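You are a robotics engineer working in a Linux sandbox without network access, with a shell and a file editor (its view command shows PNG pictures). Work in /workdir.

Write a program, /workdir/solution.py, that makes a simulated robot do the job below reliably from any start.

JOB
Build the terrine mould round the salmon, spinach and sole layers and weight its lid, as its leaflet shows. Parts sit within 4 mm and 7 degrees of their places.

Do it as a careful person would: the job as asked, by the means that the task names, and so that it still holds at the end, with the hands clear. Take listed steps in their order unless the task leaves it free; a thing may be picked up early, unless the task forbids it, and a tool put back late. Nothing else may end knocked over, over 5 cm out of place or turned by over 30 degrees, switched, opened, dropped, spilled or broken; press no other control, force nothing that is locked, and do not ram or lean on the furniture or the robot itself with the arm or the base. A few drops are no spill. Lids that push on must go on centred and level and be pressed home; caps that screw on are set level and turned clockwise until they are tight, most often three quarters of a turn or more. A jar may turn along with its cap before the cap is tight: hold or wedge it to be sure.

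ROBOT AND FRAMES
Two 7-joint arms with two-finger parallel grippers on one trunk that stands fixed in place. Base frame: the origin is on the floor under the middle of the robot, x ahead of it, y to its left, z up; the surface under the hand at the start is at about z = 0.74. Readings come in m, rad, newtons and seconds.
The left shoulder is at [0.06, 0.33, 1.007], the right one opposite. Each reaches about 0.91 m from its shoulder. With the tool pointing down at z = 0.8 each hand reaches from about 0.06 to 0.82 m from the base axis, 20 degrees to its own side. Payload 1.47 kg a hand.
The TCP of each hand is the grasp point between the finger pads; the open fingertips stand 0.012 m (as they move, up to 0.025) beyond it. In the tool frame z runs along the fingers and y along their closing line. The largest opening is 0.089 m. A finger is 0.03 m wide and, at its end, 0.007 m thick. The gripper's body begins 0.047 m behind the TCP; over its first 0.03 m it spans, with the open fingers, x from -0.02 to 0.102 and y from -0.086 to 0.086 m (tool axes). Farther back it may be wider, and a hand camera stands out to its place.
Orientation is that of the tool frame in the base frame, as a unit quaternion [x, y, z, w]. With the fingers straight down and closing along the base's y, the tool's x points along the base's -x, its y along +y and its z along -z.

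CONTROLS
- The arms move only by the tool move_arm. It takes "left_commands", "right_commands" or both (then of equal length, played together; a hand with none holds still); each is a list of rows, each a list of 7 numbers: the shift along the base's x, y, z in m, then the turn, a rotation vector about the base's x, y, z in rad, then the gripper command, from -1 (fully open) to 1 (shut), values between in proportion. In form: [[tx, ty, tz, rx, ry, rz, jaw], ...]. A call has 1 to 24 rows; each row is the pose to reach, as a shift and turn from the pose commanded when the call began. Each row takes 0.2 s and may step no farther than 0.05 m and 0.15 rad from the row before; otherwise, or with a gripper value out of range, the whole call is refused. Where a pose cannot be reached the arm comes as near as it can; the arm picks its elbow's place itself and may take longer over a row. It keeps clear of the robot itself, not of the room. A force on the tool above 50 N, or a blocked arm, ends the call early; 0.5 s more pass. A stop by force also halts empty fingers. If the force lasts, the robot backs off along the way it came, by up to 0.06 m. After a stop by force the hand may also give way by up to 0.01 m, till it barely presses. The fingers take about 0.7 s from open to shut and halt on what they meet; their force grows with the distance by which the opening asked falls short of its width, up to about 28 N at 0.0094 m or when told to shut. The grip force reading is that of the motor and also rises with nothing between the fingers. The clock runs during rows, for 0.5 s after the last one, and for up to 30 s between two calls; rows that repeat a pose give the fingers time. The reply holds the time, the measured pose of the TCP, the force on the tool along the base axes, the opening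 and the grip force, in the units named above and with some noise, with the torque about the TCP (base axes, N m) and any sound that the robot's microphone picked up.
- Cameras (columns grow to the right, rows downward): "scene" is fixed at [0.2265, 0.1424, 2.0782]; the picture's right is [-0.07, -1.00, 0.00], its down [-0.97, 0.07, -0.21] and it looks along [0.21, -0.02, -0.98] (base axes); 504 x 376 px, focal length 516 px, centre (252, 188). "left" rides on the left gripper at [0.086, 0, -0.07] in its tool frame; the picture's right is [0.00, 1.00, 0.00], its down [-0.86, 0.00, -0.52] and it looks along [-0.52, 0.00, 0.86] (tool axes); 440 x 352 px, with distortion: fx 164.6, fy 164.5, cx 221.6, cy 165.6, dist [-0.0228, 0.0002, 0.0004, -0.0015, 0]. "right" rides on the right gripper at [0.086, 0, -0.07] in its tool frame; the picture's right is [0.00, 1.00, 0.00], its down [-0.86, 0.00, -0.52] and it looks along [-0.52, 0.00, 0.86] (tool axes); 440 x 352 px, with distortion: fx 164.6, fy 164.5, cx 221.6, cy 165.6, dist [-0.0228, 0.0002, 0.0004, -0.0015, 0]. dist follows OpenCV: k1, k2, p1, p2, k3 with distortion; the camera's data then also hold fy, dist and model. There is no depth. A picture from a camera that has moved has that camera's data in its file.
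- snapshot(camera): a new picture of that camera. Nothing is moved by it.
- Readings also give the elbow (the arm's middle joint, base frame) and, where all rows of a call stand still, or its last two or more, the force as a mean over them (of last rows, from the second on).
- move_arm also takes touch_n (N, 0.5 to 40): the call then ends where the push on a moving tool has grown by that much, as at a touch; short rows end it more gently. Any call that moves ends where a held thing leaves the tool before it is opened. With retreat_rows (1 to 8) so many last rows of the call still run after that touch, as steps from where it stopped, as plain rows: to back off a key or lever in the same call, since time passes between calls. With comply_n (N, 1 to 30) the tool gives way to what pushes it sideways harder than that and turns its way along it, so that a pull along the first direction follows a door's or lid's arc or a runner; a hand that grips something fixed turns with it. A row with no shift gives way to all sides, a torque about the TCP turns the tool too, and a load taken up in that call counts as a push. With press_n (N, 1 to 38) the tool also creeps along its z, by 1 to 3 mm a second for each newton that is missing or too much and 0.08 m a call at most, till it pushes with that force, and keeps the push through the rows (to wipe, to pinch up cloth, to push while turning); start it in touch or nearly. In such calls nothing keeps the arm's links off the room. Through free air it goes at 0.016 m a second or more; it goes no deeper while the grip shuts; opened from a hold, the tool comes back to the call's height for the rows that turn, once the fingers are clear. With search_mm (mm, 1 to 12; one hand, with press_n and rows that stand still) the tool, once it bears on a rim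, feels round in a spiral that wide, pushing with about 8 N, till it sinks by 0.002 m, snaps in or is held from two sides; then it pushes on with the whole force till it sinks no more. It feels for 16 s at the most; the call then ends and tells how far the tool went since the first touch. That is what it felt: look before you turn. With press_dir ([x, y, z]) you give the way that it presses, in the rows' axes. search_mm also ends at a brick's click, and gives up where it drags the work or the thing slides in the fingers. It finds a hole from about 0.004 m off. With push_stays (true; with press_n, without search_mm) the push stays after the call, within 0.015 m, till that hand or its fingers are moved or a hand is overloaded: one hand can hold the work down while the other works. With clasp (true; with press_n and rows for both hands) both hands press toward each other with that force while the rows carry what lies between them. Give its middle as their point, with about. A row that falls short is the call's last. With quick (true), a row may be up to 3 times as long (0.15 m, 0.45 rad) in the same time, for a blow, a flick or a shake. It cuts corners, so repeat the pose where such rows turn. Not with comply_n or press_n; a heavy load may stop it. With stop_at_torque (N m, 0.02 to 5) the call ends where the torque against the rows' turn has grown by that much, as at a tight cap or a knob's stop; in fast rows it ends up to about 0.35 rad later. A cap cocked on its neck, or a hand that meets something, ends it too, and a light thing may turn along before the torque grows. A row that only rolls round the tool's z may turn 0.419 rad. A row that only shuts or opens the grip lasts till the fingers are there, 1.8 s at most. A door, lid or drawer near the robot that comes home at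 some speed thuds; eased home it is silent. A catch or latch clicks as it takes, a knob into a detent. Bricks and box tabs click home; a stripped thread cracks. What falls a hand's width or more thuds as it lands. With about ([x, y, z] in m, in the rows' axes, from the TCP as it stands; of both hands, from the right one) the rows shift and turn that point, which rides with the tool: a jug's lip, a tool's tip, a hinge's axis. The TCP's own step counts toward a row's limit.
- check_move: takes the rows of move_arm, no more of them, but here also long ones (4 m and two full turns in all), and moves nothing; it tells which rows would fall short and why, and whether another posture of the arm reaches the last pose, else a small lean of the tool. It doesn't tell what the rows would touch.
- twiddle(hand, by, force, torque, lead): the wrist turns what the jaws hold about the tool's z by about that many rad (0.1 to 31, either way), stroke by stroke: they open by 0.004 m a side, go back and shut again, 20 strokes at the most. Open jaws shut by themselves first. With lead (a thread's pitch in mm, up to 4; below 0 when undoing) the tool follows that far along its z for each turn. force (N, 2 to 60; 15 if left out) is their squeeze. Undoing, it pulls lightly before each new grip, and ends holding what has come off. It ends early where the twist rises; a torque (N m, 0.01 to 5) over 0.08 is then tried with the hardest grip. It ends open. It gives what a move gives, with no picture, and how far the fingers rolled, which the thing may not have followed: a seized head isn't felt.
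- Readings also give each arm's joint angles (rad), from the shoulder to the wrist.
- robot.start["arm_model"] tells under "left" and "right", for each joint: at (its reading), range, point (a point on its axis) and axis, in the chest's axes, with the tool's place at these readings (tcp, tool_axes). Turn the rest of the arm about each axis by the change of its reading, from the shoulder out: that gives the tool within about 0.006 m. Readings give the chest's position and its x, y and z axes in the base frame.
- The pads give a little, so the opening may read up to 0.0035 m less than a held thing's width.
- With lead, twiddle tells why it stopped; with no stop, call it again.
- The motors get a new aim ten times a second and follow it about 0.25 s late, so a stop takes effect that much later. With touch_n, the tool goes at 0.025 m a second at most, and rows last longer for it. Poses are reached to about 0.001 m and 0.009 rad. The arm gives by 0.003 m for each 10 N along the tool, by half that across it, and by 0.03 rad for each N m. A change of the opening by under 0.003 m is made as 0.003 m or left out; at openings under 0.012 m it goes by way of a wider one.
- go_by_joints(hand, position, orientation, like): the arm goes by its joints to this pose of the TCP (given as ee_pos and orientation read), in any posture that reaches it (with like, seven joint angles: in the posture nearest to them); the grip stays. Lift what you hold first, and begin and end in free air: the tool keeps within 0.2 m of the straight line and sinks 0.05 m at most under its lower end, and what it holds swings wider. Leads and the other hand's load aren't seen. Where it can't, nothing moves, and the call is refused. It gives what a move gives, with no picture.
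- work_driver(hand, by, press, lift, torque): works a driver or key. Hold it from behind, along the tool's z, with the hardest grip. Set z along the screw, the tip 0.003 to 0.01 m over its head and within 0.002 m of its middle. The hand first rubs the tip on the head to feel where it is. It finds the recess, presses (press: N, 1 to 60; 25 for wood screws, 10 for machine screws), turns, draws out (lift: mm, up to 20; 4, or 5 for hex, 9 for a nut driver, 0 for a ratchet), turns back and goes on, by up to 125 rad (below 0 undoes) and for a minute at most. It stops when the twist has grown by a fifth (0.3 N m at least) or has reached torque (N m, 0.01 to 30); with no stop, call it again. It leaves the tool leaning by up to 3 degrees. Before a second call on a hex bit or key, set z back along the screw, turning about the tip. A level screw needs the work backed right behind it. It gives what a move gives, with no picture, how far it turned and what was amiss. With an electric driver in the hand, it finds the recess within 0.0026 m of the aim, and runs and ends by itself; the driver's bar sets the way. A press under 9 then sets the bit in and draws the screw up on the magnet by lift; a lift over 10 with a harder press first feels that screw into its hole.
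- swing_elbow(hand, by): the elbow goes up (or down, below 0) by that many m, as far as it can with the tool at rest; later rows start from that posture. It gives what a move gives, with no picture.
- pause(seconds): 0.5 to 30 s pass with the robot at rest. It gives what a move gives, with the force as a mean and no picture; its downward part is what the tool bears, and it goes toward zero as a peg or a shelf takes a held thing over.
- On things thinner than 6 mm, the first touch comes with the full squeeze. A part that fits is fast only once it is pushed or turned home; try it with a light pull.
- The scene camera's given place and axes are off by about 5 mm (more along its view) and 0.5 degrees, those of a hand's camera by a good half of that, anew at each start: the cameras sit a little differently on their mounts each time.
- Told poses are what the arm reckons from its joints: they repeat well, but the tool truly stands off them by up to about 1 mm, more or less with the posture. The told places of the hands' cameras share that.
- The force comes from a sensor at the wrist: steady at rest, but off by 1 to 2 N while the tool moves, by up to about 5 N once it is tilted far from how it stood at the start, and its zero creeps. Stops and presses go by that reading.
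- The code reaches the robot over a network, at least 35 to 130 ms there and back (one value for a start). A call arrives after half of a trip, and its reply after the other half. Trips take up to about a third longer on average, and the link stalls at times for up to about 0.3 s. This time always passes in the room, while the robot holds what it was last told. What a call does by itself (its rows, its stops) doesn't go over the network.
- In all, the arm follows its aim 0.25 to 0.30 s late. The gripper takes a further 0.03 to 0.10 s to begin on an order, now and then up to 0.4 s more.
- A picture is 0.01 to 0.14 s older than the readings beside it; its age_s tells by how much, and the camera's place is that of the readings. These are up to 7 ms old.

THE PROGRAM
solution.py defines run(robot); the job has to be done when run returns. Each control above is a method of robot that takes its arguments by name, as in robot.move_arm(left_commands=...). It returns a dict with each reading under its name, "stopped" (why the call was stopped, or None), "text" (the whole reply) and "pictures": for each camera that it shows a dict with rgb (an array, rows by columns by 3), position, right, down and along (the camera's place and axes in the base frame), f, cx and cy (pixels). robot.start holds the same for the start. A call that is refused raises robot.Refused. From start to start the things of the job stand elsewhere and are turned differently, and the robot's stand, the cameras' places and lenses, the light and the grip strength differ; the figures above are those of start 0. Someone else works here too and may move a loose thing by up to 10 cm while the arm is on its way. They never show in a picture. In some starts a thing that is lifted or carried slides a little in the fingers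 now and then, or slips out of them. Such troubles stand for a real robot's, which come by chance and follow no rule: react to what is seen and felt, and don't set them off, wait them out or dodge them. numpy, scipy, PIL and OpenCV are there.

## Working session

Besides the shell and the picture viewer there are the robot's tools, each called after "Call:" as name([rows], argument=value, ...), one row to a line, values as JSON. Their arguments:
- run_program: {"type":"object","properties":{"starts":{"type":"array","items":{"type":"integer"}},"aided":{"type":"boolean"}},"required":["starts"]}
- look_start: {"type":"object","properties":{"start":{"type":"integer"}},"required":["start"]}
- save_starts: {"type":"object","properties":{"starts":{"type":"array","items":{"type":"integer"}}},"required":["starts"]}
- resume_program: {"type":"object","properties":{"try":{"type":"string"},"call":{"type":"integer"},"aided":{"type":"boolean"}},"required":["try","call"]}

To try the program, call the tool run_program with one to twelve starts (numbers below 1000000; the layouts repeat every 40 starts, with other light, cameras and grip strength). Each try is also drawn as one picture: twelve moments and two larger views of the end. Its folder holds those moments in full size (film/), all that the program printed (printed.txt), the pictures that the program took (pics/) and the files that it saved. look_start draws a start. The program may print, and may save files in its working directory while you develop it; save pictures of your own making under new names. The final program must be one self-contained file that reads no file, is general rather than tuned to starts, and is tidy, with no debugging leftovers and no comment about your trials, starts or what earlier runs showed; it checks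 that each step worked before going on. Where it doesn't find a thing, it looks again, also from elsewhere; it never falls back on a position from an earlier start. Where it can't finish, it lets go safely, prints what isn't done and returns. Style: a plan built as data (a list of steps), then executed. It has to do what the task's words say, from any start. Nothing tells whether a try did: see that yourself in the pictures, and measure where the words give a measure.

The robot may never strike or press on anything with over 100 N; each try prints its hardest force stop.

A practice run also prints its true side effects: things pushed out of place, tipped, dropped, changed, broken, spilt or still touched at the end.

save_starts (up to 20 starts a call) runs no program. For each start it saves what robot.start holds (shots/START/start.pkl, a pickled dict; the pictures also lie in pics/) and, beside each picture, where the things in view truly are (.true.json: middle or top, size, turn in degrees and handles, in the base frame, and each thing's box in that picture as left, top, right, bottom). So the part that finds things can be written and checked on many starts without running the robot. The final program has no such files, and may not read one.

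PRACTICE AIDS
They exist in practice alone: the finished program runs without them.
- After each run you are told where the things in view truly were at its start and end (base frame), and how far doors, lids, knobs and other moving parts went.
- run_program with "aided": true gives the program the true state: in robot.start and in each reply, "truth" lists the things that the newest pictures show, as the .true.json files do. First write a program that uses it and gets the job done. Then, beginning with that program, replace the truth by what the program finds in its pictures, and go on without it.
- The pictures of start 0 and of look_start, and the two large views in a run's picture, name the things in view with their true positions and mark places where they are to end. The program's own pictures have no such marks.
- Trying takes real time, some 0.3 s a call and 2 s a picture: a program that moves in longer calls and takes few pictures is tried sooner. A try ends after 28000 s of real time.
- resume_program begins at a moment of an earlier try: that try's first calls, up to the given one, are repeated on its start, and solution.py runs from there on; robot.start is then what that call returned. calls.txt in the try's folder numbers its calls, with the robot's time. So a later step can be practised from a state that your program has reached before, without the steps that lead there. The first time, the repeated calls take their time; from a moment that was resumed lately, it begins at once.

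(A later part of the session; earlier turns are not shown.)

```bash
cd /workdir && cat src/e_grips.py; sed -n 1,215p src/f_job.py
```

```text
# ---------------------------------------------------------------- choosing a grip

MEETING = (430, 0, 985)   # where one hand passes a part to the other
TILTS = np.radians(np.arange(-55, 56, 5))   # of the tool, about the closing line


@dataclass(eq=False)
class Thing:
    kind: Kind
    pose: np.ndarray
    place: np.ndarray = None   # where it belongs on the base, once it is there
    disturbed: bool = False    # whether it may rest askew
    handled: bool = False      # whether it has been in the fingers
    evidence: float = 0.45     # the share of its edges that a picture has to show; less once a doubt proved idle
    barred: tuple = ()         # the closing lines with which the hand met something on its way to it

    @property
    def shape(self):
        return self.kind.shape.at(self.pose)


@dataclass(eq=False)
class Grip:
    cost: float
    arm: Arm
    hold: Hold
    tool: np.ndarray            # the tool's pose on the part
    flip: np.ndarray = None     # the part's turn on its place
    origin: np.ndarray = None   # the tool's pose for putting the part back, while it holds on
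    opening: float = 0.0        # as the fingers shut on the part

    def taking(self, pose, out=0.0):
        """The tool's pose for taking the part at that pose, or so far out from it."""
        face = self.hold.face
        return pose @ face @ frame(turn=(self.hold.lean, 0, 0)) @ level(z=out) @ inverse(face) @ self.tool

    def coming(self):
        """The open hand, in the part's frame."""
        return hand(self.hold.width + self.hold.room).at(self.tool)

    def part(self):
        return self.arm.pose @ inverse(self.tool)


@functools.cache
def hand(opening):
    """The whole gripper with its camera and the wrist, in the tool frame."""
    return fingers(min(opening, WIDEST)) + HAND_BODY


def tool_on(hold, flipped, tilt):
    """The tool's pose on the part, leaning about the closing line, with the pads' bearing centred on the faces."""
    turn = level(yaw=math.pi * flipped) @ frame(turn=(0, tilt, 0)) @ DOWN
    pad = np.array(list(itertools.product(np.linspace(-15, 15, 31), [0], fingertip(hold.width) - np.arange(30))))
    pad = apply(turn, pad)
    height = -hold.depth - pad[:, 2].min()
    return hold.face @ level(-pad[pad[:, 2] + height < 0, 0].mean(), 0, height) @ turn


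def reach_cost(arm, pose, lift):
    slack = min(arm.slack(pose), arm.slack(raised(pose, lift)))
    if slack < 3 or not 0.35 < arm.roll(pose) < 2 * math.pi - 0.35 or pose[2, 2] > -0.55:
        return math.inf
    return max(25 - slack, 0) / 8 + 4 * math.acos(-max(pose[2, 2], -1)) ** 1.5


def corners_of(shape):
    return np.vstack([solid[2] for solid in shape.solids])


def nearness_cost(gripper, obstacle):
    finger_gap, body_gap = (min(part.distance(obstacle.places).min(), obstacle.distance(corners_of(part)).min())
                            for part in (Shape(gripper.solids[:-2]), Shape(gripper.solids[-2:])))
    return math.inf if finger_gap < 0.8 or body_gap < 3 else max(5 - finger_gap, 0) / 3 + max(15 - body_gap, 0) / 4


def crowding_cost(gripper, pose, things):
    """Grows as the gripper nears the counter, the things on it, or the leaflet that leans behind them."""
    gripper = gripper.at(pose)
    if corners_of(gripper)[:, 2].min() < TABLE + 0.5:
        return math.inf
    near = [thing.shape for thing in things if np.linalg.norm(thing.pose[:2, 3] - pose[:2, 3]) < 300]
    back = max([pose[0, 3]] + [thing.pose[0, 3] for thing in things if abs(thing.pose[1, 3] - pose[1, 3]) < 150])
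    beyond = (corners_of(Shape(gripper.solids[-2:])) - (back, 0, TABLE)) @ (1, 0, -0.7)
    return (nearness_cost(gripper, union(near)) if near else 0) + (max(beyond.max() + 25, 0) / 30) ** 2


def grips(arms, thing, others, seat=None, lift=0.0, handed=False):
    """Yields, best first, the grips that bring the thing down on the seat from that height.

    They take it as it lies, unless it is handed to them. Without a seat they are the grips for handing it over.
    """
    kind, queue, known, used = thing.kind, [], {}, set()
    flips = [level(yaw=2 * math.pi * k / kind.turns) for k in range(kind.turns)]
    for hold, flipped, tilt in itertools.product(kind.rescues if seat is None else kind.holds, (0, 1), TILTS):
        if hold.lean if handed else (thing.pose @ hold.face)[2, 2] < 0.5:
            continue
        tool = tool_on(hold, flipped, tilt)
        if hand(hold.width + hold.room).distance(apply(inverse(tool), kind.shape.places)).min() < min(hold.room / 3, 2):
            continue
        for arm in arms:
            cost = hold.cost + (0 if handed else reach_cost(arm, Grip(0, arm, hold, tool).taking(thing.pose), 50))
            for flip in (flips[:1] if seat is None else flips) if cost < math.inf else ():
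                more = 20 * abs(tilt) if seat is None else reach_cost(arm, seat @ flip @ tool, lift)
                queue.append((cost + more, len(queue), False, Grip(cost + more, arm, hold, tool, flip)))

    def crowding(opening, pose):
        key = (opening, pose.round(2).tobytes())
        return known[key] if key in known else known.setdefault(key, crowding_cost(hand(opening), pose, others))

    heapq.heapify(queue)
    while queue and queue[0][0] < math.inf:
        _, number, checked, grip = heapq.heappop(queue)
        if id(grip.tool) in used:
            continue
        if checked:
            used.add(id(grip.tool))
            yield grip
        else:
            hold = grip.hold
            if not handed:
                pose = grip.taking(thing.pose)
                grip.cost += crowding(hold.width + hold.room - 2 * hold.shove, pose)
                grip.cost += sum(3 for line in thing.barred if line @ pose[:3, 1] > 0.85)
            if seat is not None and grip.cost < math.inf:
                grip.cost += crowding(hold.width + 12, raised(seat @ grip.flip, hold.short) @ grip.tool)
            heapq.heappush(queue, (grip.cost, number, True, grip))


def hand_overs(one, other, thing, others, seat, lift):
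    """Yields grips for the one hand to take the thing and for the other to bring it to the seat."""
    takers = []
    for giver in itertools.islice(grips([one], thing, others), 60):
        takers = takers or list(itertools.islice(grips([other], thing, others, seat, lift, handed=True), 250))
        giving = giver.coming()
        for taker in takers:
            nearness = nearness_cost(taker.coming(), giving)
            if nearness < math.inf:
                yield [giver, replace(taker, cost=taker.cost + nearness)]
                break


def choose_grips(arms, thing, others, seat, lift):
    """The grip that takes the thing to the seat; else a giver's and a taker's; else none."""
    for grip in grips(arms, thing, others, seat, lift):
        return [grip]
    pairs = [both for one, other in itertools.permutations(arms)
             for both in itertools.islice(hand_overs(one, other, thing, others, seat, lift), 6)]
    return min(pairs, key=effort, default=[])


def effort(chosen):
    return sum(grip.cost + 30 for grip in chosen) if chosen else 1e3


def meeting(giver, taker):
    """The part's pose in the air, with each hand coming from its own side and from above."""
    one, two = giver.tool[:3, 2], taker.tool[:3, 2]
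    axes = [unit(two - one) * giver.arm.side, unit(one + two + 0.2 * taker.tool[:3, 0] * (one @ two < -0.9))]
    turn = frame(turn=Rotation.align_vectors([(0, 1, 0), (0, 0, -1)], axes, weights=(10, 1))[0].as_rotvec())
    return frame(MEETING) @ turn @ frame(-(giver.tool + taker.tool)[:3, 3] / 2)

# ---------------------------------------------------------------- the job

COUNTER = (240, 880, -460, 500)
SURVEY = ((380, 220, 0.5, 0.0), (550, 200, 0.5, 0.0), (660, 150, math.pi, 0.4))   # x, y to the arm's side, roll, lean
NUDGES = ((0, 0), (0, 0), (0.7, 0), (-0.7, 0), (0, 0.7), (0, -0.7), (1.5, 0), (-1.5, 0), (0, 1.4), (0, -1.4))


def half_turns(pose):
    return round(heading(pose) / math.pi) * math.pi


def square(centre, half):
    return centre[0] - half, centre[0] + half, centre[1] - half, centre[1] + half


def resting_spread(thing, shift):
    """How far a thing may be from where it was seen. A clamp, or a thing that was disturbed, may rest askew on something."""
    kind = thing.kind
    height, tilt = (2.5, 0.06) if kind is CLAMP else (1.0, 0.03) if thing.disturbed else (0.4, 0.003)
    unturned = kind is WEIGHT and thing.pose[2, 2] > 0.9
    return shift, shift, height, tilt, tilt, 1e-4 if unturned else shift / np.ptp(kind.shape.places[:, 0]) * 2


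def rests(kind, heights, tilt=(0, 0, 0)):
    """The ways in which a thing may lie at these heights, as poses over the origin."""
    poses = [frame(turn=tilt) @ frame(turn=(fall, 0, 0)) @ frame(-kind.shape.middle) for fall in (0, *kind.falls)]
    return [raised(pose, height - apply(pose, kind.shape.places)[:, 2].min()) for pose in poses for height in heights]


def plausibility(places, others):
    """Falls from 1 as a thing floats, sinks into the counter or into others, or, lying flat, borrows their edges."""
    heights = places[:, 2]
    if heights.min() > TABLE + 30 and others.distance(places).min() > 8:
        return 0.0
    free = others.distance(places[heights > heights.mean()]) > (5 if np.ptp(heights) < 10 else 0.5)
    return free.mean() / (1 + 0.1 * max(TABLE - 0.5 - heights.min(), 0))


def misfit(thing, seat):
    """How far the thing is from the seat: along the seat's x, y and z, and its turn."""
    error = inverse(seat) @ thing.pose
    yaw = 0.0 if thing.kind is WEIGHT else wrapped(heading(error), math.pi)
    return np.array([*error[:3, 3], math.hypot(yaw, math.acos(min(error[2, 2], 1)))])


class Job:
    def __init__(self, robot):
        self.arms = [Arm(robot, name) for name in ("left", "right")]
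        self.things = []
        self.base = None
        self.first_views, self.first_parts = [], Shape()   # the counter as it was at the start

    def every(self, kind):
        return [thing for thing in self.things if thing.kind is kind]

    def besides(self, *things):
        return [other for other in self.things if other not in things]

    def screen(self, *things):
        """What may hide these things."""
        return union(other.shape for other in self.besides(*things) if other.kind not in (RACK, TRAY))

    def built(self):
        return [thing for thing in self.things if thing.place is not None]

    def mould(self):
        return union(thing.shape for thing in self.built())

    def nearest(self, spot):
        return min(self.arms, key=lambda arm: np.linalg.norm(spot - arm.shoulder))

    def use(self, arm):
        for other in self.arms:
            if other is not arm:
                other.park()

    # ------------------------------------------------------------ finding things

    def survey(self):
        views = []
        for arm in self.arms:
            self.use(arm)
            for x, y, roll, lean in SURVEY:
                arm.travel(arm.over(x, y * arm.side, 985, roll, lean))
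                views.append(arm.look())
        return views

    def look_around(self, arm, spot, height):
        self.use(arm)
        arm.set_opening(WIDEST)
        views = []
        for roll in (0.6, 2.4, 4.2):
            pose = arm.over(*spot[:2], height, roll) @ level(-20, 45)
            pose = level(*unit(arm.wrist(pose)[:2]) * min(arm.slack(pose) - 35, 0)) @ pose
            (arm.move if views else arm.travel)(pose)
            views.append(arm.look())
        return views

    def locate(self, thing, views, area, ways):
        """The best match for the thing in the area, starting from these ways of lying: how good it is, and its pose."""
        kind, screen, best = thing.kind, self.screen(thing), (0.0, thing.pose)
        guesses = [guess for rest in ways for guess in itertools.islice(search(kind, rest, views, area, screen), 3)]
        for count, (score, guess) in enumerate(sorted(guesses, key=lambda guess: -guess[0])):
            if count >= (10 if thing.disturbed else 4) and best[0] > 0.45:
                break
            starts = [(guess, 5 if kind is LONG_WALL else 3, 0.0)] if abs(guess[2, :3]).max() > 0.999 else []
            if thing.disturbed:
                starts.append((fit(kind.shape, guess, views, screen, (4, 4, 4, 0.13, 0.13, 0.06))[0], 2, 0.025))
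            for pose, shift, doubt in starts:
                pose, share = fit(kind.shape, pose, views, screen, resting_spread(replace(thing, pose=pose), shift))
                worth = score ** 0.25 * plausibility(apply(pose, kind.shape.places), screen)
                if thing.handled and share * worth > best[0]:
                    share -= self.old_edges(kind, pose)
                merit = share * worth - doubt
                best = max(best, (merit, pose), key=lambda match: match[0])
                LOG('  candidate', count, kind.name, apply(pose, kind.shape.middle), 'tilt %.0f' % np.degrees(np.arccos(min(pose[2, 2], 1))), doubt, round(score, 2), round(share, 2), round(merit, 2))  # DEV
        LOG('locate', kind.name, apply(best[1], kind.shape.middle), 'tilt %.0f' % np.degrees(np.arccos(min(best[1][2, 2], 1))), round(np.degrees(heading(best[1]))), round(best[0], 2))  # DEV
        return best

    def old_edges(self, kind, pose):
        """The share of a match's edges, beyond chance, that were there at the start and so belong to something else."""
        _, share = fit(kind.shape, pose, self.first_views, self.first_parts, (1, 1, 1, 0.01, 0.01, 0.01))
        LOG('  old', round(share, 2))  # DEV
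        return max(share - 0.25, 0)

    def calibrate(self, arm, survey):
        """Corrects where the camera sits on the hand, from pictures of the base."""
        views = self.look_around(arm, self.base.pose[:3, 3], 885) + [view for view in survey if view.arm is arm]
        matches = []
        for shift in ((0, 0), (4, 0), (-4, 0), (0, 4), (0, -4)):
            arm.mount = CAMERA_MOUNT
            pose, share = fit(BASE.shape, self.base.pose @ level(*shift), views, Shape(), (5, 5, 0.3, 0.002, 0.002, 0.04),
                              mount_spread=(2.5, 2.5, 4, 0.005, 0.005, 0.005))
            matches.append((pose, share, arm.mount))
        self.base.pose, share, arm.mount = max(matches, key=lambda match: match[1])
        LOG('calibrate', arm.name, self.base.pose[:3, 3], round(share, 2), (inverse(CAMERA_MOUNT) @ arm.mount)[:3, 3], turn_of(inverse(CAMERA_MOUNT) @ arm.mount) * 1e3)  # DEV
        return share > 0.55

    def take_stock(self):
        self.base = Thing(BASE, level(z=TABLE), level())
        self.things = [self.base]
        for _ in range(3):
            views = self.survey()
            _, self.base.pose = next(search(BASE, level(z=TABLE), views, COUNTER, Shape()))
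            if all(self.calibrate(arm, views) for arm in self.arms[::-1]):
                break
        else:
            raise Trouble("the base was not found")
        for kind in (TRAY, SALMON, SPINACH, SOLE, RACK, CLAMP, CLAMP, WEIGHT, WEIGHT, LID):
            thing = Thing(kind, level(z=TABLE))
            area = square(self.every(TRAY)[0].pose[:2, 3], 110) if kind in LAYERS else COUNTER
            _, thing.pose = self.locate(thing, views, area, rests(kind, [kind.foot]))
            self.things.append(thing)
            if kind is RACK:
                self.find_walls(thing, views)
        self.first_views, self.first_parts = views, self.screen().grown(5)

    def find_walls(self, rack, views):
        """The rack looks much the same from each side; the walls that stand in it tell how it is turned."""
        loaded = RACK.shape + union(wall.shape.at(slot) for wall, slot in RACK_SLOTS)
        rack.pose, _ = best_fit(loaded, [rack.pose @ level(yaw=k * SQUARE) for k in range(4)], views, self.screen(rack),
                                resting_spread(rack, 3))
        LOG('rack', rack.pose[:3, 3], round(np.degrees(heading(rack.pose))), _)  # DEV
        self.things += [Thing(wall, rack.pose @ slot) for wall, slot in RACK_SLOTS]

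    def find_near(self, thing, pose):
        kind, spot = thing.kind, apply(pose, thing.kind.shape.middle)
        stack = max(other.shape.places[:, 2].max() for other in self.built() if other.kind in (BASE, *LAYERS))
        heights = {TABLE, TABLE + 9, TABLE + 18, kind.foot, stack, self.mould().places[:, 2].max()}
        heights |= {TABLE + step.places[0][2, 3] for step in PLAN if step.kind is kind}
        askew = [rest for tilt in ((0.3, 0, 0), (0, 0.3, 0)) for rest in rests(kind, [TABLE, TABLE + 9, stack], tilt)]
        views = self.look_around(self.nearest(spot), spot, HIGH)
        return self.locate(thing, views, square(spot, 130), rests(kind, heights) + askew)

    def find_again(self, thing, widely):
        """Looks round the place where the thing was last known and, if that leaves doubt, over the whole counter."""
        thing.disturbed = True
        score, pose = self.find_near(thing, thing.pose)
        if widely or score < 0.42:
            _, guess = self.locate(thing, self.survey(), COUNTER, rests(thing.kind, [TABLE]))
            far = self.find_near(thing, guess)
            score, pose = far if far[0] > max(score + 0.1, 0.45) else (score, pose)
        if score < 0.3:
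            raise Trouble(f"the {thing.kind.name} was not found")
        thing.evidence = 0.33 if np.linalg.norm((pose - thing.pose)[:3, 3]) < 4 else 0.45
        thing.pose = raised(pose, max(TABLE - apply(pose, thing.kind.shape.places)[:, 2].min(), 0))
        self.settle(thing)

    def settle(self, thing):
        """A thing that seems nearly upright, with nothing under it to hold it askew, stands level."""
        places, others = thing.kind.shape.places, union(other.shape for other in self.besides(thing))
        for foot in (TABLE, thing.kind.foot):
            pose = level(*thing.shape.middle[:2], foot, heading(thing.pose))
            stray = abs(apply(pose, places) - apply(thing.pose, places)).max()
            if stray < 10 and others.distance(apply(raised(pose, 1.5), places)).min() > 0.5:
                thing.pose, thing.disturbed = pose, False
                LOG('settled', foot, round(stray, 1))  # DEV
                return

    def find_mould(self):
        """Makes sure where the base stands, with all that is built on it."""
        spot = self.base.pose[:3, 3]
        views = self.look_around(self.nearest(spot), spot, HIGH)
        with contextlib.suppress(Trouble):
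            return self.sight_mould(views, 3)
        kind = Kind("mould", self.mould().at(inverse(self.base.pose)), ANY_COLOUR)
        for _, pose in itertools.islice(search(kind, level(z=TABLE), views, square(spot, 140), Shape()), 4):
            with contextlib.suppress(Trouble):
                return self.sight_mould(views, 3, pose @ level(yaw=half_turns(inverse(pose) @ self.base.pose)))
        raise Trouble("the mould was not found")

    def sight(self, thing, views, spread):
        """Corrects a loose thing's pose from near pictures, of which the last has to show it."""
        kind, screen = thing.kind, self.screen(thing)
```

```bash
cd /workdir && sed -n 215,510p src/f_job.py; cat src/z_dev.py; cat build.py
```

```text
        kind, screen = thing.kind, self.screen(thing)
        pose, share = fit(kind.shape, thing.pose, views, screen, spread)
        if not views[1:]:   # the sides of a long thing match even where its ends do not
            along = best_fit(kind.shape, [thing.pose @ level(shift) for shift in (-22, -11, 11, 22)], views, screen, spread)
            pose = along[0] if along[1] > max(share + 0.15, 0.85) else pose
        _, share = fit(kind.shape, pose, views[-1:], screen, resting_spread(thing, 0.3))
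        LOG('sight', kind.name, pose[:3, 3], pose[:3, 3] - thing.pose[:3, 3], turn_of(pose @ inverse(thing.pose)) * 1e3, round(share, 2))  # DEV
        if share < thing.evidence - (0.07 if views[1:] else 0):
            raise Trouble(f"the {kind.name} is not where it was")
        thing.pose = pose

    def sight_mould(self, views, shift, guess=None):
        """Corrects the pose of the base with all that is built on it."""
        before = self.base.pose
        guess = level(*before[:2, 3], TABLE, heading(before)) if guess is None else guess
        pose, share = fit(self.mould().at(inverse(before)), guess, views, self.screen(*self.built()),
                          (shift, shift, 0.6, 0.002, 0.002, shift / 150))
        LOG('mould', pose[:3, 3], (inverse(before) @ pose)[:3, 3], turn_of(inverse(before) @ pose) * 1e3, round(share, 2))  # DEV
        if share < 0.4:
            raise Trouble("the mould is not where it was")
        for thing in self.built():
            thing.pose = pose @ inverse(before) @ thing.pose

    def sight_load(self, thing, grip, view):
        """Where the thing is, which may have slid down in the fingers. Returns by how much."""
        shape, pose = thing.kind.held or thing.kind.shape, view.tool @ inverse(grip.tool)
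        drops = np.arange(-3, grip.hold.depth, 0.5)
        scores = slide_scores(shape, pose, view, self.screen(thing), drops)
        slide = drops[np.argmax(scores + 0.06 * (abs(drops) < 1))]
        LOG('load', thing.kind.name, slide, '%.2f/%.2f' % (scores.max(), scores[abs(drops - slide) > 2.5].max()))  # DEV
        slide = slide if slide > 1.2 else 0.0
        thing.pose = raised(pose, -slide)
        return slide

    # ------------------------------------------------------------ handling things

    def choose(self, step):
        """The next part of the step, its place and its grips, such that the other part can follow."""
        loose = [thing for thing in self.every(step.kind) if thing.place is None]
        free = [place for place in step.places if not any(thing.place is place for thing in self.things)]
        lift = max(step.entries, default=0) + 14
        moves = list(itertools.product(loose, free))
        astray = [(thing, place) for thing, place in moves if np.linalg.norm(misfit(thing, self.base.pose @ place)[:2]) < 20]
        plans = [astray[:1]] if astray else [zip(loose, places) for places in itertools.permutations(free)]
        plans = [[(thing, place, choose_grips(self.arms, thing, self.besides(thing), self.base.pose @ place, lift))
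                  for thing, place in plan] for plan in plans]
        plan = min(plans, key=lambda moves: sum(effort(chosen) for _, _, chosen in moves))
        thing, place, chosen = min(plan, key=lambda move: effort(move[2]))
        for grip in chosen: LOG('\nCHOOSE', thing.kind.name, thing.pose[:3, 3], place[:3, 3], grip.arm.name, 'cost %.1f' % grip.cost, 'tilt %.0f' % np.degrees(np.arcsin((inverse(grip.hold.face) @ grip.tool)[2, 0])), 'depth', grip.hold.depth, 'room', grip.hold.room, grip.hold.shove, 'lean', grip.hold.lean, 'at', grip.hold.face[:3, 3])  # DEV
        return thing, place, chosen

    def clear_height(self, load, start, goal, ignored=()):
        """How high the TCP has to be for the load, given in the tool frame, to pass over what lies between two poses."""
        way = np.linspace(start[:2, 3], goal[:2, 3], 20)
        places = union(other.shape for other in self.besides(*ignored)).places
        passed = np.linalg.norm(places[:, None, :2] - way, axis=2).min(1) < 125
        hang = max((pose[2, 3] - apply(pose, load.places)[:, 2]).max() for pose in (start, goal))
        return places[passed, 2].max(initial=TABLE) + hang + 24

    def pick(self, thing, grip):
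        """Looks at the thing from above, and takes it."""
        arm = grip.arm
        self.use(arm)
        arm.set_opening(grip.hold.width + grip.hold.room)
        tool = grip.taking(thing.pose)
        aside = (thing.shape.middle - (tool @ CAMERA_MOUNT)[:3, 3])[:2]
        overhead = level(*unit(aside) * np.clip(np.linalg.norm(aside) - 30, 0, 60)) @ tool
        overhead = arm.across(thing.pose, tool[2, 3]) if thing.kind in LAYERS else overhead
        height = max(self.clear_height(hand(arm.asked), tool, overhead) - tool[2, 3], 60)
        arm.travel(arm.within_reach(raised(overhead, height)))
        view = arm.look()
        self.sight(thing, [view], resting_spread(thing, 4))
        arm.move(raised(grip.taking(thing.pose), height))
        self.take(thing, grip, view)

    def take(self, thing, grip, view):
        """Looks at the thing again from close by, and shuts the fingers on it."""
        arm, hold = grip.arm, grip.hold
        arm.move(grip.taking(thing.pose, hold.depth + 6), 15)
        self.sight(thing, [view, arm.look()], resting_spread(thing, 0.6))
        touched = arm.move(grip.taking(thing.pose, 3), 3, touch=3)
        if touched or not hold.feel and arm.move(grip.taking(thing.pose), 1.5, touch=3):
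            thing.barred += (arm.pose[:3, 1],)
            raise Trouble(f"the hand met something beside the {thing.kind.name}")
        if hold.feel and arm.move(grip.taking(thing.pose, -6), 0.6, touch=1.5):
            arm.lift(fingertip(hold.width) - fingertip(arm.opening), 1.5)
        arm.set_opening(hold.squeeze)
        thing.disturbed, grip.origin, grip.opening = True, arm.aimed, arm.opening
        self.check_hold(thing, grip)
        thing.handled = True
        slip = inverse(arm.look().tool @ inverse(grip.tool) @ hold.face) @ thing.pose @ hold.face
        LOG('slip', slip[:3, 3], turn_of(slip) * 1e3, 'w %.1f/%.1f' % (arm.opening, arm.squeeze))  # DEV
        along_pads = frame(slip[:3, 3] * (1, 0, 1), turn_of(slip) * (0, 1, 0))
        grip.tool = hold.face @ inverse(along_pads) @ inverse(hold.face) @ grip.tool

    def hand_over(self, thing, giver, taker, place):
        """The taker gets the thing out of the giver's fingers, and brings it upright."""
        spot, upright = thing.shape.middle, self.base.pose @ place @ taker.flip
        giver.arm.lift(20, 7)
        self.check_hold(thing, giver)
        helper = Thing(Kind("hand", hand(giver.hold.width), ANY_COLOUR), meeting(giver, taker) @ giver.tool)
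        self.things.append(helper)
        try:
            giver.arm.travel(helper.pose)
            self.check_hold(thing, giver)
            helper.pose, thing.pose = giver.arm.pose, giver.part()
            taker.arm.set_opening(taker.hold.width + taker.hold.room)
            taker.arm.travel(taker.taking(thing.pose, 70))
            view = taker.arm.look()
            self.sight(thing, [view], (2.5, 2.5, 2.5, 0.07, 0.07, 0.07))
            self.take(thing, taker, view)
        except Trouble:
            self.let_go(taker)
            taker.arm.park()
            giver.arm.travel(raised(giver.origin, 150))
            raise
        finally:
            self.things.remove(helper)
        self.let_go(giver)
        giver.arm.park()
        taker.origin = level(*spot[:2], TABLE, heading(upright)) @ taker.tool
        taker.arm.travel(raised(upright @ taker.tool, 150))
        taker.opening = taker.arm.opening

    def check_hold(self, thing, grip):
        if abs(grip.arm.opening - grip.hold.width + 0.8) > 2.5 or grip.arm.squeeze < 1.5:
            raise Trouble(f"the {thing.kind.name} is not in the fingers")
        if grip.arm.opening < 0.92 * grip.opening:
            raise Trouble(f"the {thing.kind.name} has slid to the fingertips")

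    def carry(self, thing, grip, goal):
        """Takes the thing over what is on its way, and down to the goal."""
        arm = grip.arm
        load = hand(arm.opening) + thing.kind.shape.at(inverse(grip.tool))
        height = max(self.clear_height(load, arm.pose, goal, [thing]), goal[2, 3], arm.pose[2, 3] + 25)
        arm.lift(20, 7)
        self.check_hold(thing, grip)
        arm.rise(height)
        arm.move(raised(goal, height - goal[2, 3]), 30)
        if height > goal[2, 3] + 2:
            arm.move(goal, 15)
        self.check_hold(thing, grip)

    def aim(self, thing, grip, step, place, shift):
        """From one picture of both: the seat on the mould, and how far the held thing has slid."""
        view = grip.arm.look()
        slide = self.sight_load(thing, grip, view)
        self.sight_mould([view], shift)
        mouth, strays = np.array([0, 0, max(step.entries, default=0.0)]), []
        for guide in self.every(step.guides):
            guide.pose, _ = fit(guide.kind.shape, guide.pose, [view], self.screen(guide), (0.5, 0.5, 0.2, 0.002, 0.002, 0.003))
            flip = level(yaw=half_turns(inverse(self.base.pose @ guide.place) @ guide.pose))
            strays.append(apply(guide.pose @ flip @ inverse(guide.place) @ place, mouth) - apply(self.base.pose @ place, mouth))
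            LOG('guide', misfit(guide, self.base.pose @ guide.place) * (1, 1, 1, 1e3), round(_, 2))  # DEV
        stray = np.mean(strays, axis=0)[:2] if strays else (0, 0)
        base = level(*self.base.pose[:3, 3], heading(self.base.pose))
        return level(*stray) @ base @ place, slide

    def insert(self, thing, grip, step, place):
        """Brings the held thing down through each narrow opening till it stands on its seat."""
        arm, entries = grip.arm, step.entries or (0,)

        def lower(height, stride, offset, touch=2.5):
            touched = arm.move(seat @ raised(offset, height + slide) @ grip.flip @ grip.tool, stride, touch)
            self.check_hold(thing, grip)
            return touched

        def reached():
            return (inverse(seat) @ grip.part())[2, 3] - slide

        self.carry(thing, grip, raised(self.base.pose @ place @ grip.flip @ grip.tool, entries[0] + 24))
        seat, slide = self.aim(thing, grip, step, place, 3)
        for entry, following in zip(entries, entries[1:] + (None,)):
            for nudge in NUDGES:
                offset = level(*nudge) @ (step.sidle[0] if following else level())
                lower(entry + 6, 4, offset)
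                seat, slide = self.aim(thing, grip, step, place, 1)
                touched = lower(entry + 3, 1.5, offset)
                touched = touched or entry and lower(entry - 3.5, 0.7, offset)
                touched = touched or following and lower(following + 6, 3, offset)
                LOG('entry', entry, nudge, touched, 'height %.1f' % reached())  # DEV
                if not touched or not entry or reached() < 2:
                    break
                arm.lift(5, 2.5)
            else:
                raise Trouble(f"the {thing.kind.name} does not go in")
            if following and step.sidle[1:]:
                seat, slide = self.aim(thing, grip, step, place, 1)
                for offset in step.sidle[1:]:
                    lower(following + 6, 0.7, offset, touch=6)
        floor = max(grip.hold.short - slide, -3) if grip.hold.short else -3
        touched = touched or reached() > max(floor, 0) + 4 and lower(max(floor, 0) + 3, 3, offset, touch=4)
        touched = touched or lower(floor, 0.7, offset, touch=1.5)
        LOG('seat', touched, 'height %.1f' % reached())  # DEV
        if reached() + slide > grip.hold.depth + 3:
            raise Trouble(f"the {thing.kind.name} sticks")
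        thing.pose = raised(grip.part(), -slide)

    def let_go(self, grip):
        arm, grip.origin = grip.arm, None
        arm.set_opening(max(grip.hold.width + 12, arm.asked))
        out = (grip.part() @ grip.hold.face)[:3, 2]
        arm.move(level(*out * 25) @ arm.aimed, 8)
        arm.move(level(*out * 35) @ arm.aimed, 20)

    def back_off(self, thing, grip):
        """Puts the thing back if it is still held, and takes the hand away."""
        if grip.origin is not None:
            grip.opening = 0.0
            with contextlib.suppress(Trouble):
                self.check_hold(thing, grip)
                if np.linalg.norm((grip.arm.pose - grip.origin)[:2, 3]) > 3:
                    self.carry(thing, grip, raised(grip.origin, 40))
                grip.arm.move(grip.origin, 1.5, touch=2.5)
            thing.pose = grip.part()
        self.let_go(grip)

    def measure(self, thing, place, views):
        """Sets the pose of a thing that was let go over its place. Returns the share of its edges that are seen."""
        kind, screen = thing.kind, self.screen(thing)
        pose, drops = level(*thing.pose[:2, 3], TABLE + place[2, 3], heading(thing.pose)), np.arange(-26, 1.0)
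        scores = sum(slide_scores(kind.shape, pose, view, screen, drops) for view in views)
        spread = (1.5, 1.5, 0.6, 0.03 if kind is LONG_WALL else 0.006, 0.006, 1e-4 if kind is WEIGHT else 0.02)
        starts = [raised(pose, -drop) for drop in {0, drops[scores.argmax()]}]
        thing.pose, share = best_fit(kind.shape, starts, views, screen, spread)
        LOG('INSPECT', thing.kind.name, round(share, 2), misfit(thing, self.base.pose @ place) * (1, 1, 1, 1e3), 'top %.1f' % apply(inverse(self.base.pose @ place) @ thing.pose, np.array([0, 0, 74]))[1] if kind is LONG_WALL else '', drops[scores.argmax()], '%.2f/%.2f' % (scores.max(), scores[abs(drops - drops[scores.argmax()]) > 2.5].max()))  # DEV
        return share

    def inspect(self, thing, arm, step, place):
        """Looks along and across the mould to see that the thing sits in its place, and its fellow still does."""
        views = [arm.look()]
        height = max(self.clear_height(hand(arm.opening), arm.pose, arm.across(self.base.pose, HIGH)), TABLE + 130)
        arm.rise(height)
        arm.move(arm.across(self.base.pose, height))
        views.append(arm.look())
        self.sight_mould(views, 1)
        fellows = [(other, other.place) for other in self.every(LONG_WALL) if step.kind is LONG_WALL and other.place is not None]
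        for other, place in [(thing, place)] + fellows:
            if self.measure(other, place, views) < other.evidence:
                raise Trouble(f"the {other.kind.name} is not seen in its place")
            other.place = place if all(abs(misfit(other, self.base.pose @ place)) < step.tolerance) else None

    def do(self, step):
        """Takes each part of the step to its place. After trouble it looks afresh and tries again."""
        missing, doubts = None, 0
        for _ in range(10):
            grip = None
            try:
                if missing:
                    self.find_mould()
                    self.find_again(missing, widely=doubts % 3 == 0)
                    missing = None
                thing, place, chosen = self.choose(step)
                if not chosen:
                    missing = thing
                    raise Trouble(f"no grip takes the {step.kind.name} to its place")
                grip, *takers = chosen
                self.pick(thing, grip)
                for taker in takers:
                    self.hand_over(thing, grip, taker, place)
                    grip = taker
                self.insert(thing, grip, step, place)
                self.let_go(grip)
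                self.inspect(thing, grip.arm, step, place)
            except Trouble as trouble:
                print("Once more:", trouble)
                LOG('TROUBLE', trouble)  # DEV
                doubts += 1
                if grip:
                    missing = thing if thing.place is None else None
                    with contextlib.suppress(Trouble):
                        self.back_off(thing, grip)
            if all(other.place is not None for other in self.every(step.kind)):
                return
        raise Trouble(f"the {step.kind.name} does not get to its place")


def run(robot):
    job, left = Job(robot), list(PLAN)
    try:
        job.take_stock()
        while left:
            job.do(left[0])
            del left[0]
        print("The mould is built.")
    except Trouble as reason:
        print(f"Stopped, as {reason}. Not done:", ", ".join(step.kind.name for step in left))
    for arm in job.arms:
        with contextlib.suppress(Trouble):
            arm.park()


# ---- development only
import re, pickle as _pickle, traceback as _tb, time as _time
np.set_printoptions(precision=1, suppress=True, linewidth=250)
_log = None
def LOG(*a):
    global _log
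    if _log is None: _log = open('log.txt', 'w')
    print(*a, file=_log, flush=True)
_views, _fits = [], []
_fit = fit
def fit(shape, pose, views, others, spread, mount_spread=None):
    before = [(v.arm.mount.copy(), None) for v in views]
    r = _fit(shape, pose, views, others, spread, mount_spread)
    import sys
    _fits.append(dict(who=(sys._getframe(3) if sys._getframe(1).f_code.co_name=='<genexpr>' else sys._getframe(1)).f_code.co_name, shape=(shape.solids, shape.places.astype('f4'), shape.ways.astype('f4'), shape.roundings.astype('f4')), pose=pose, views=[v.id for v in views], arms=before, others=others.solids, spread=spread, mount_spread=mount_spread, result=r))
    return r
_look = Arm.look
def _look2(self):
    v = _look(self); v.id = len(_views)
    _views.append(dict(picture=v.lens, name=self.name, opening=self.opening, mount=self.mount))
    LOG('  look', v.id, 'fit#', len(_fits))
    return v
Arm.look = _look2
_run = run
def run(robot):
    t0 = _time.process_time()
    try:
        _run(robot)
    except Exception:
        LOG(_tb.format_exc()); print(_tb.format_exc()[-600:])
    import resource; LOG('cpu', round(_time.process_time() - t0), 'rss', resource.getrusage(0).ru_maxrss // 1024)
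    _pickle.dump((_views, _fits), open('rec.pkl', 'wb'))
import glob,sys
final=sys.argv[1:]==['final']
s=''.join(open(f).read() for f in sorted(glob.glob('/workdir/src/[a-y]_*.py')))
if final: s=''.join(l for l in s.splitlines(True) if not l.rstrip().endswith('# DEV'))
else:
    for f in sys.argv[1:]: s+='\n'+open(f).read()
    s+=open('/workdir/src/z_dev.py').read()
compile(s,'solution.py','exec')
open('/workdir/solution.py','w').write(s); print(len(s.splitlines()),'lines')
```

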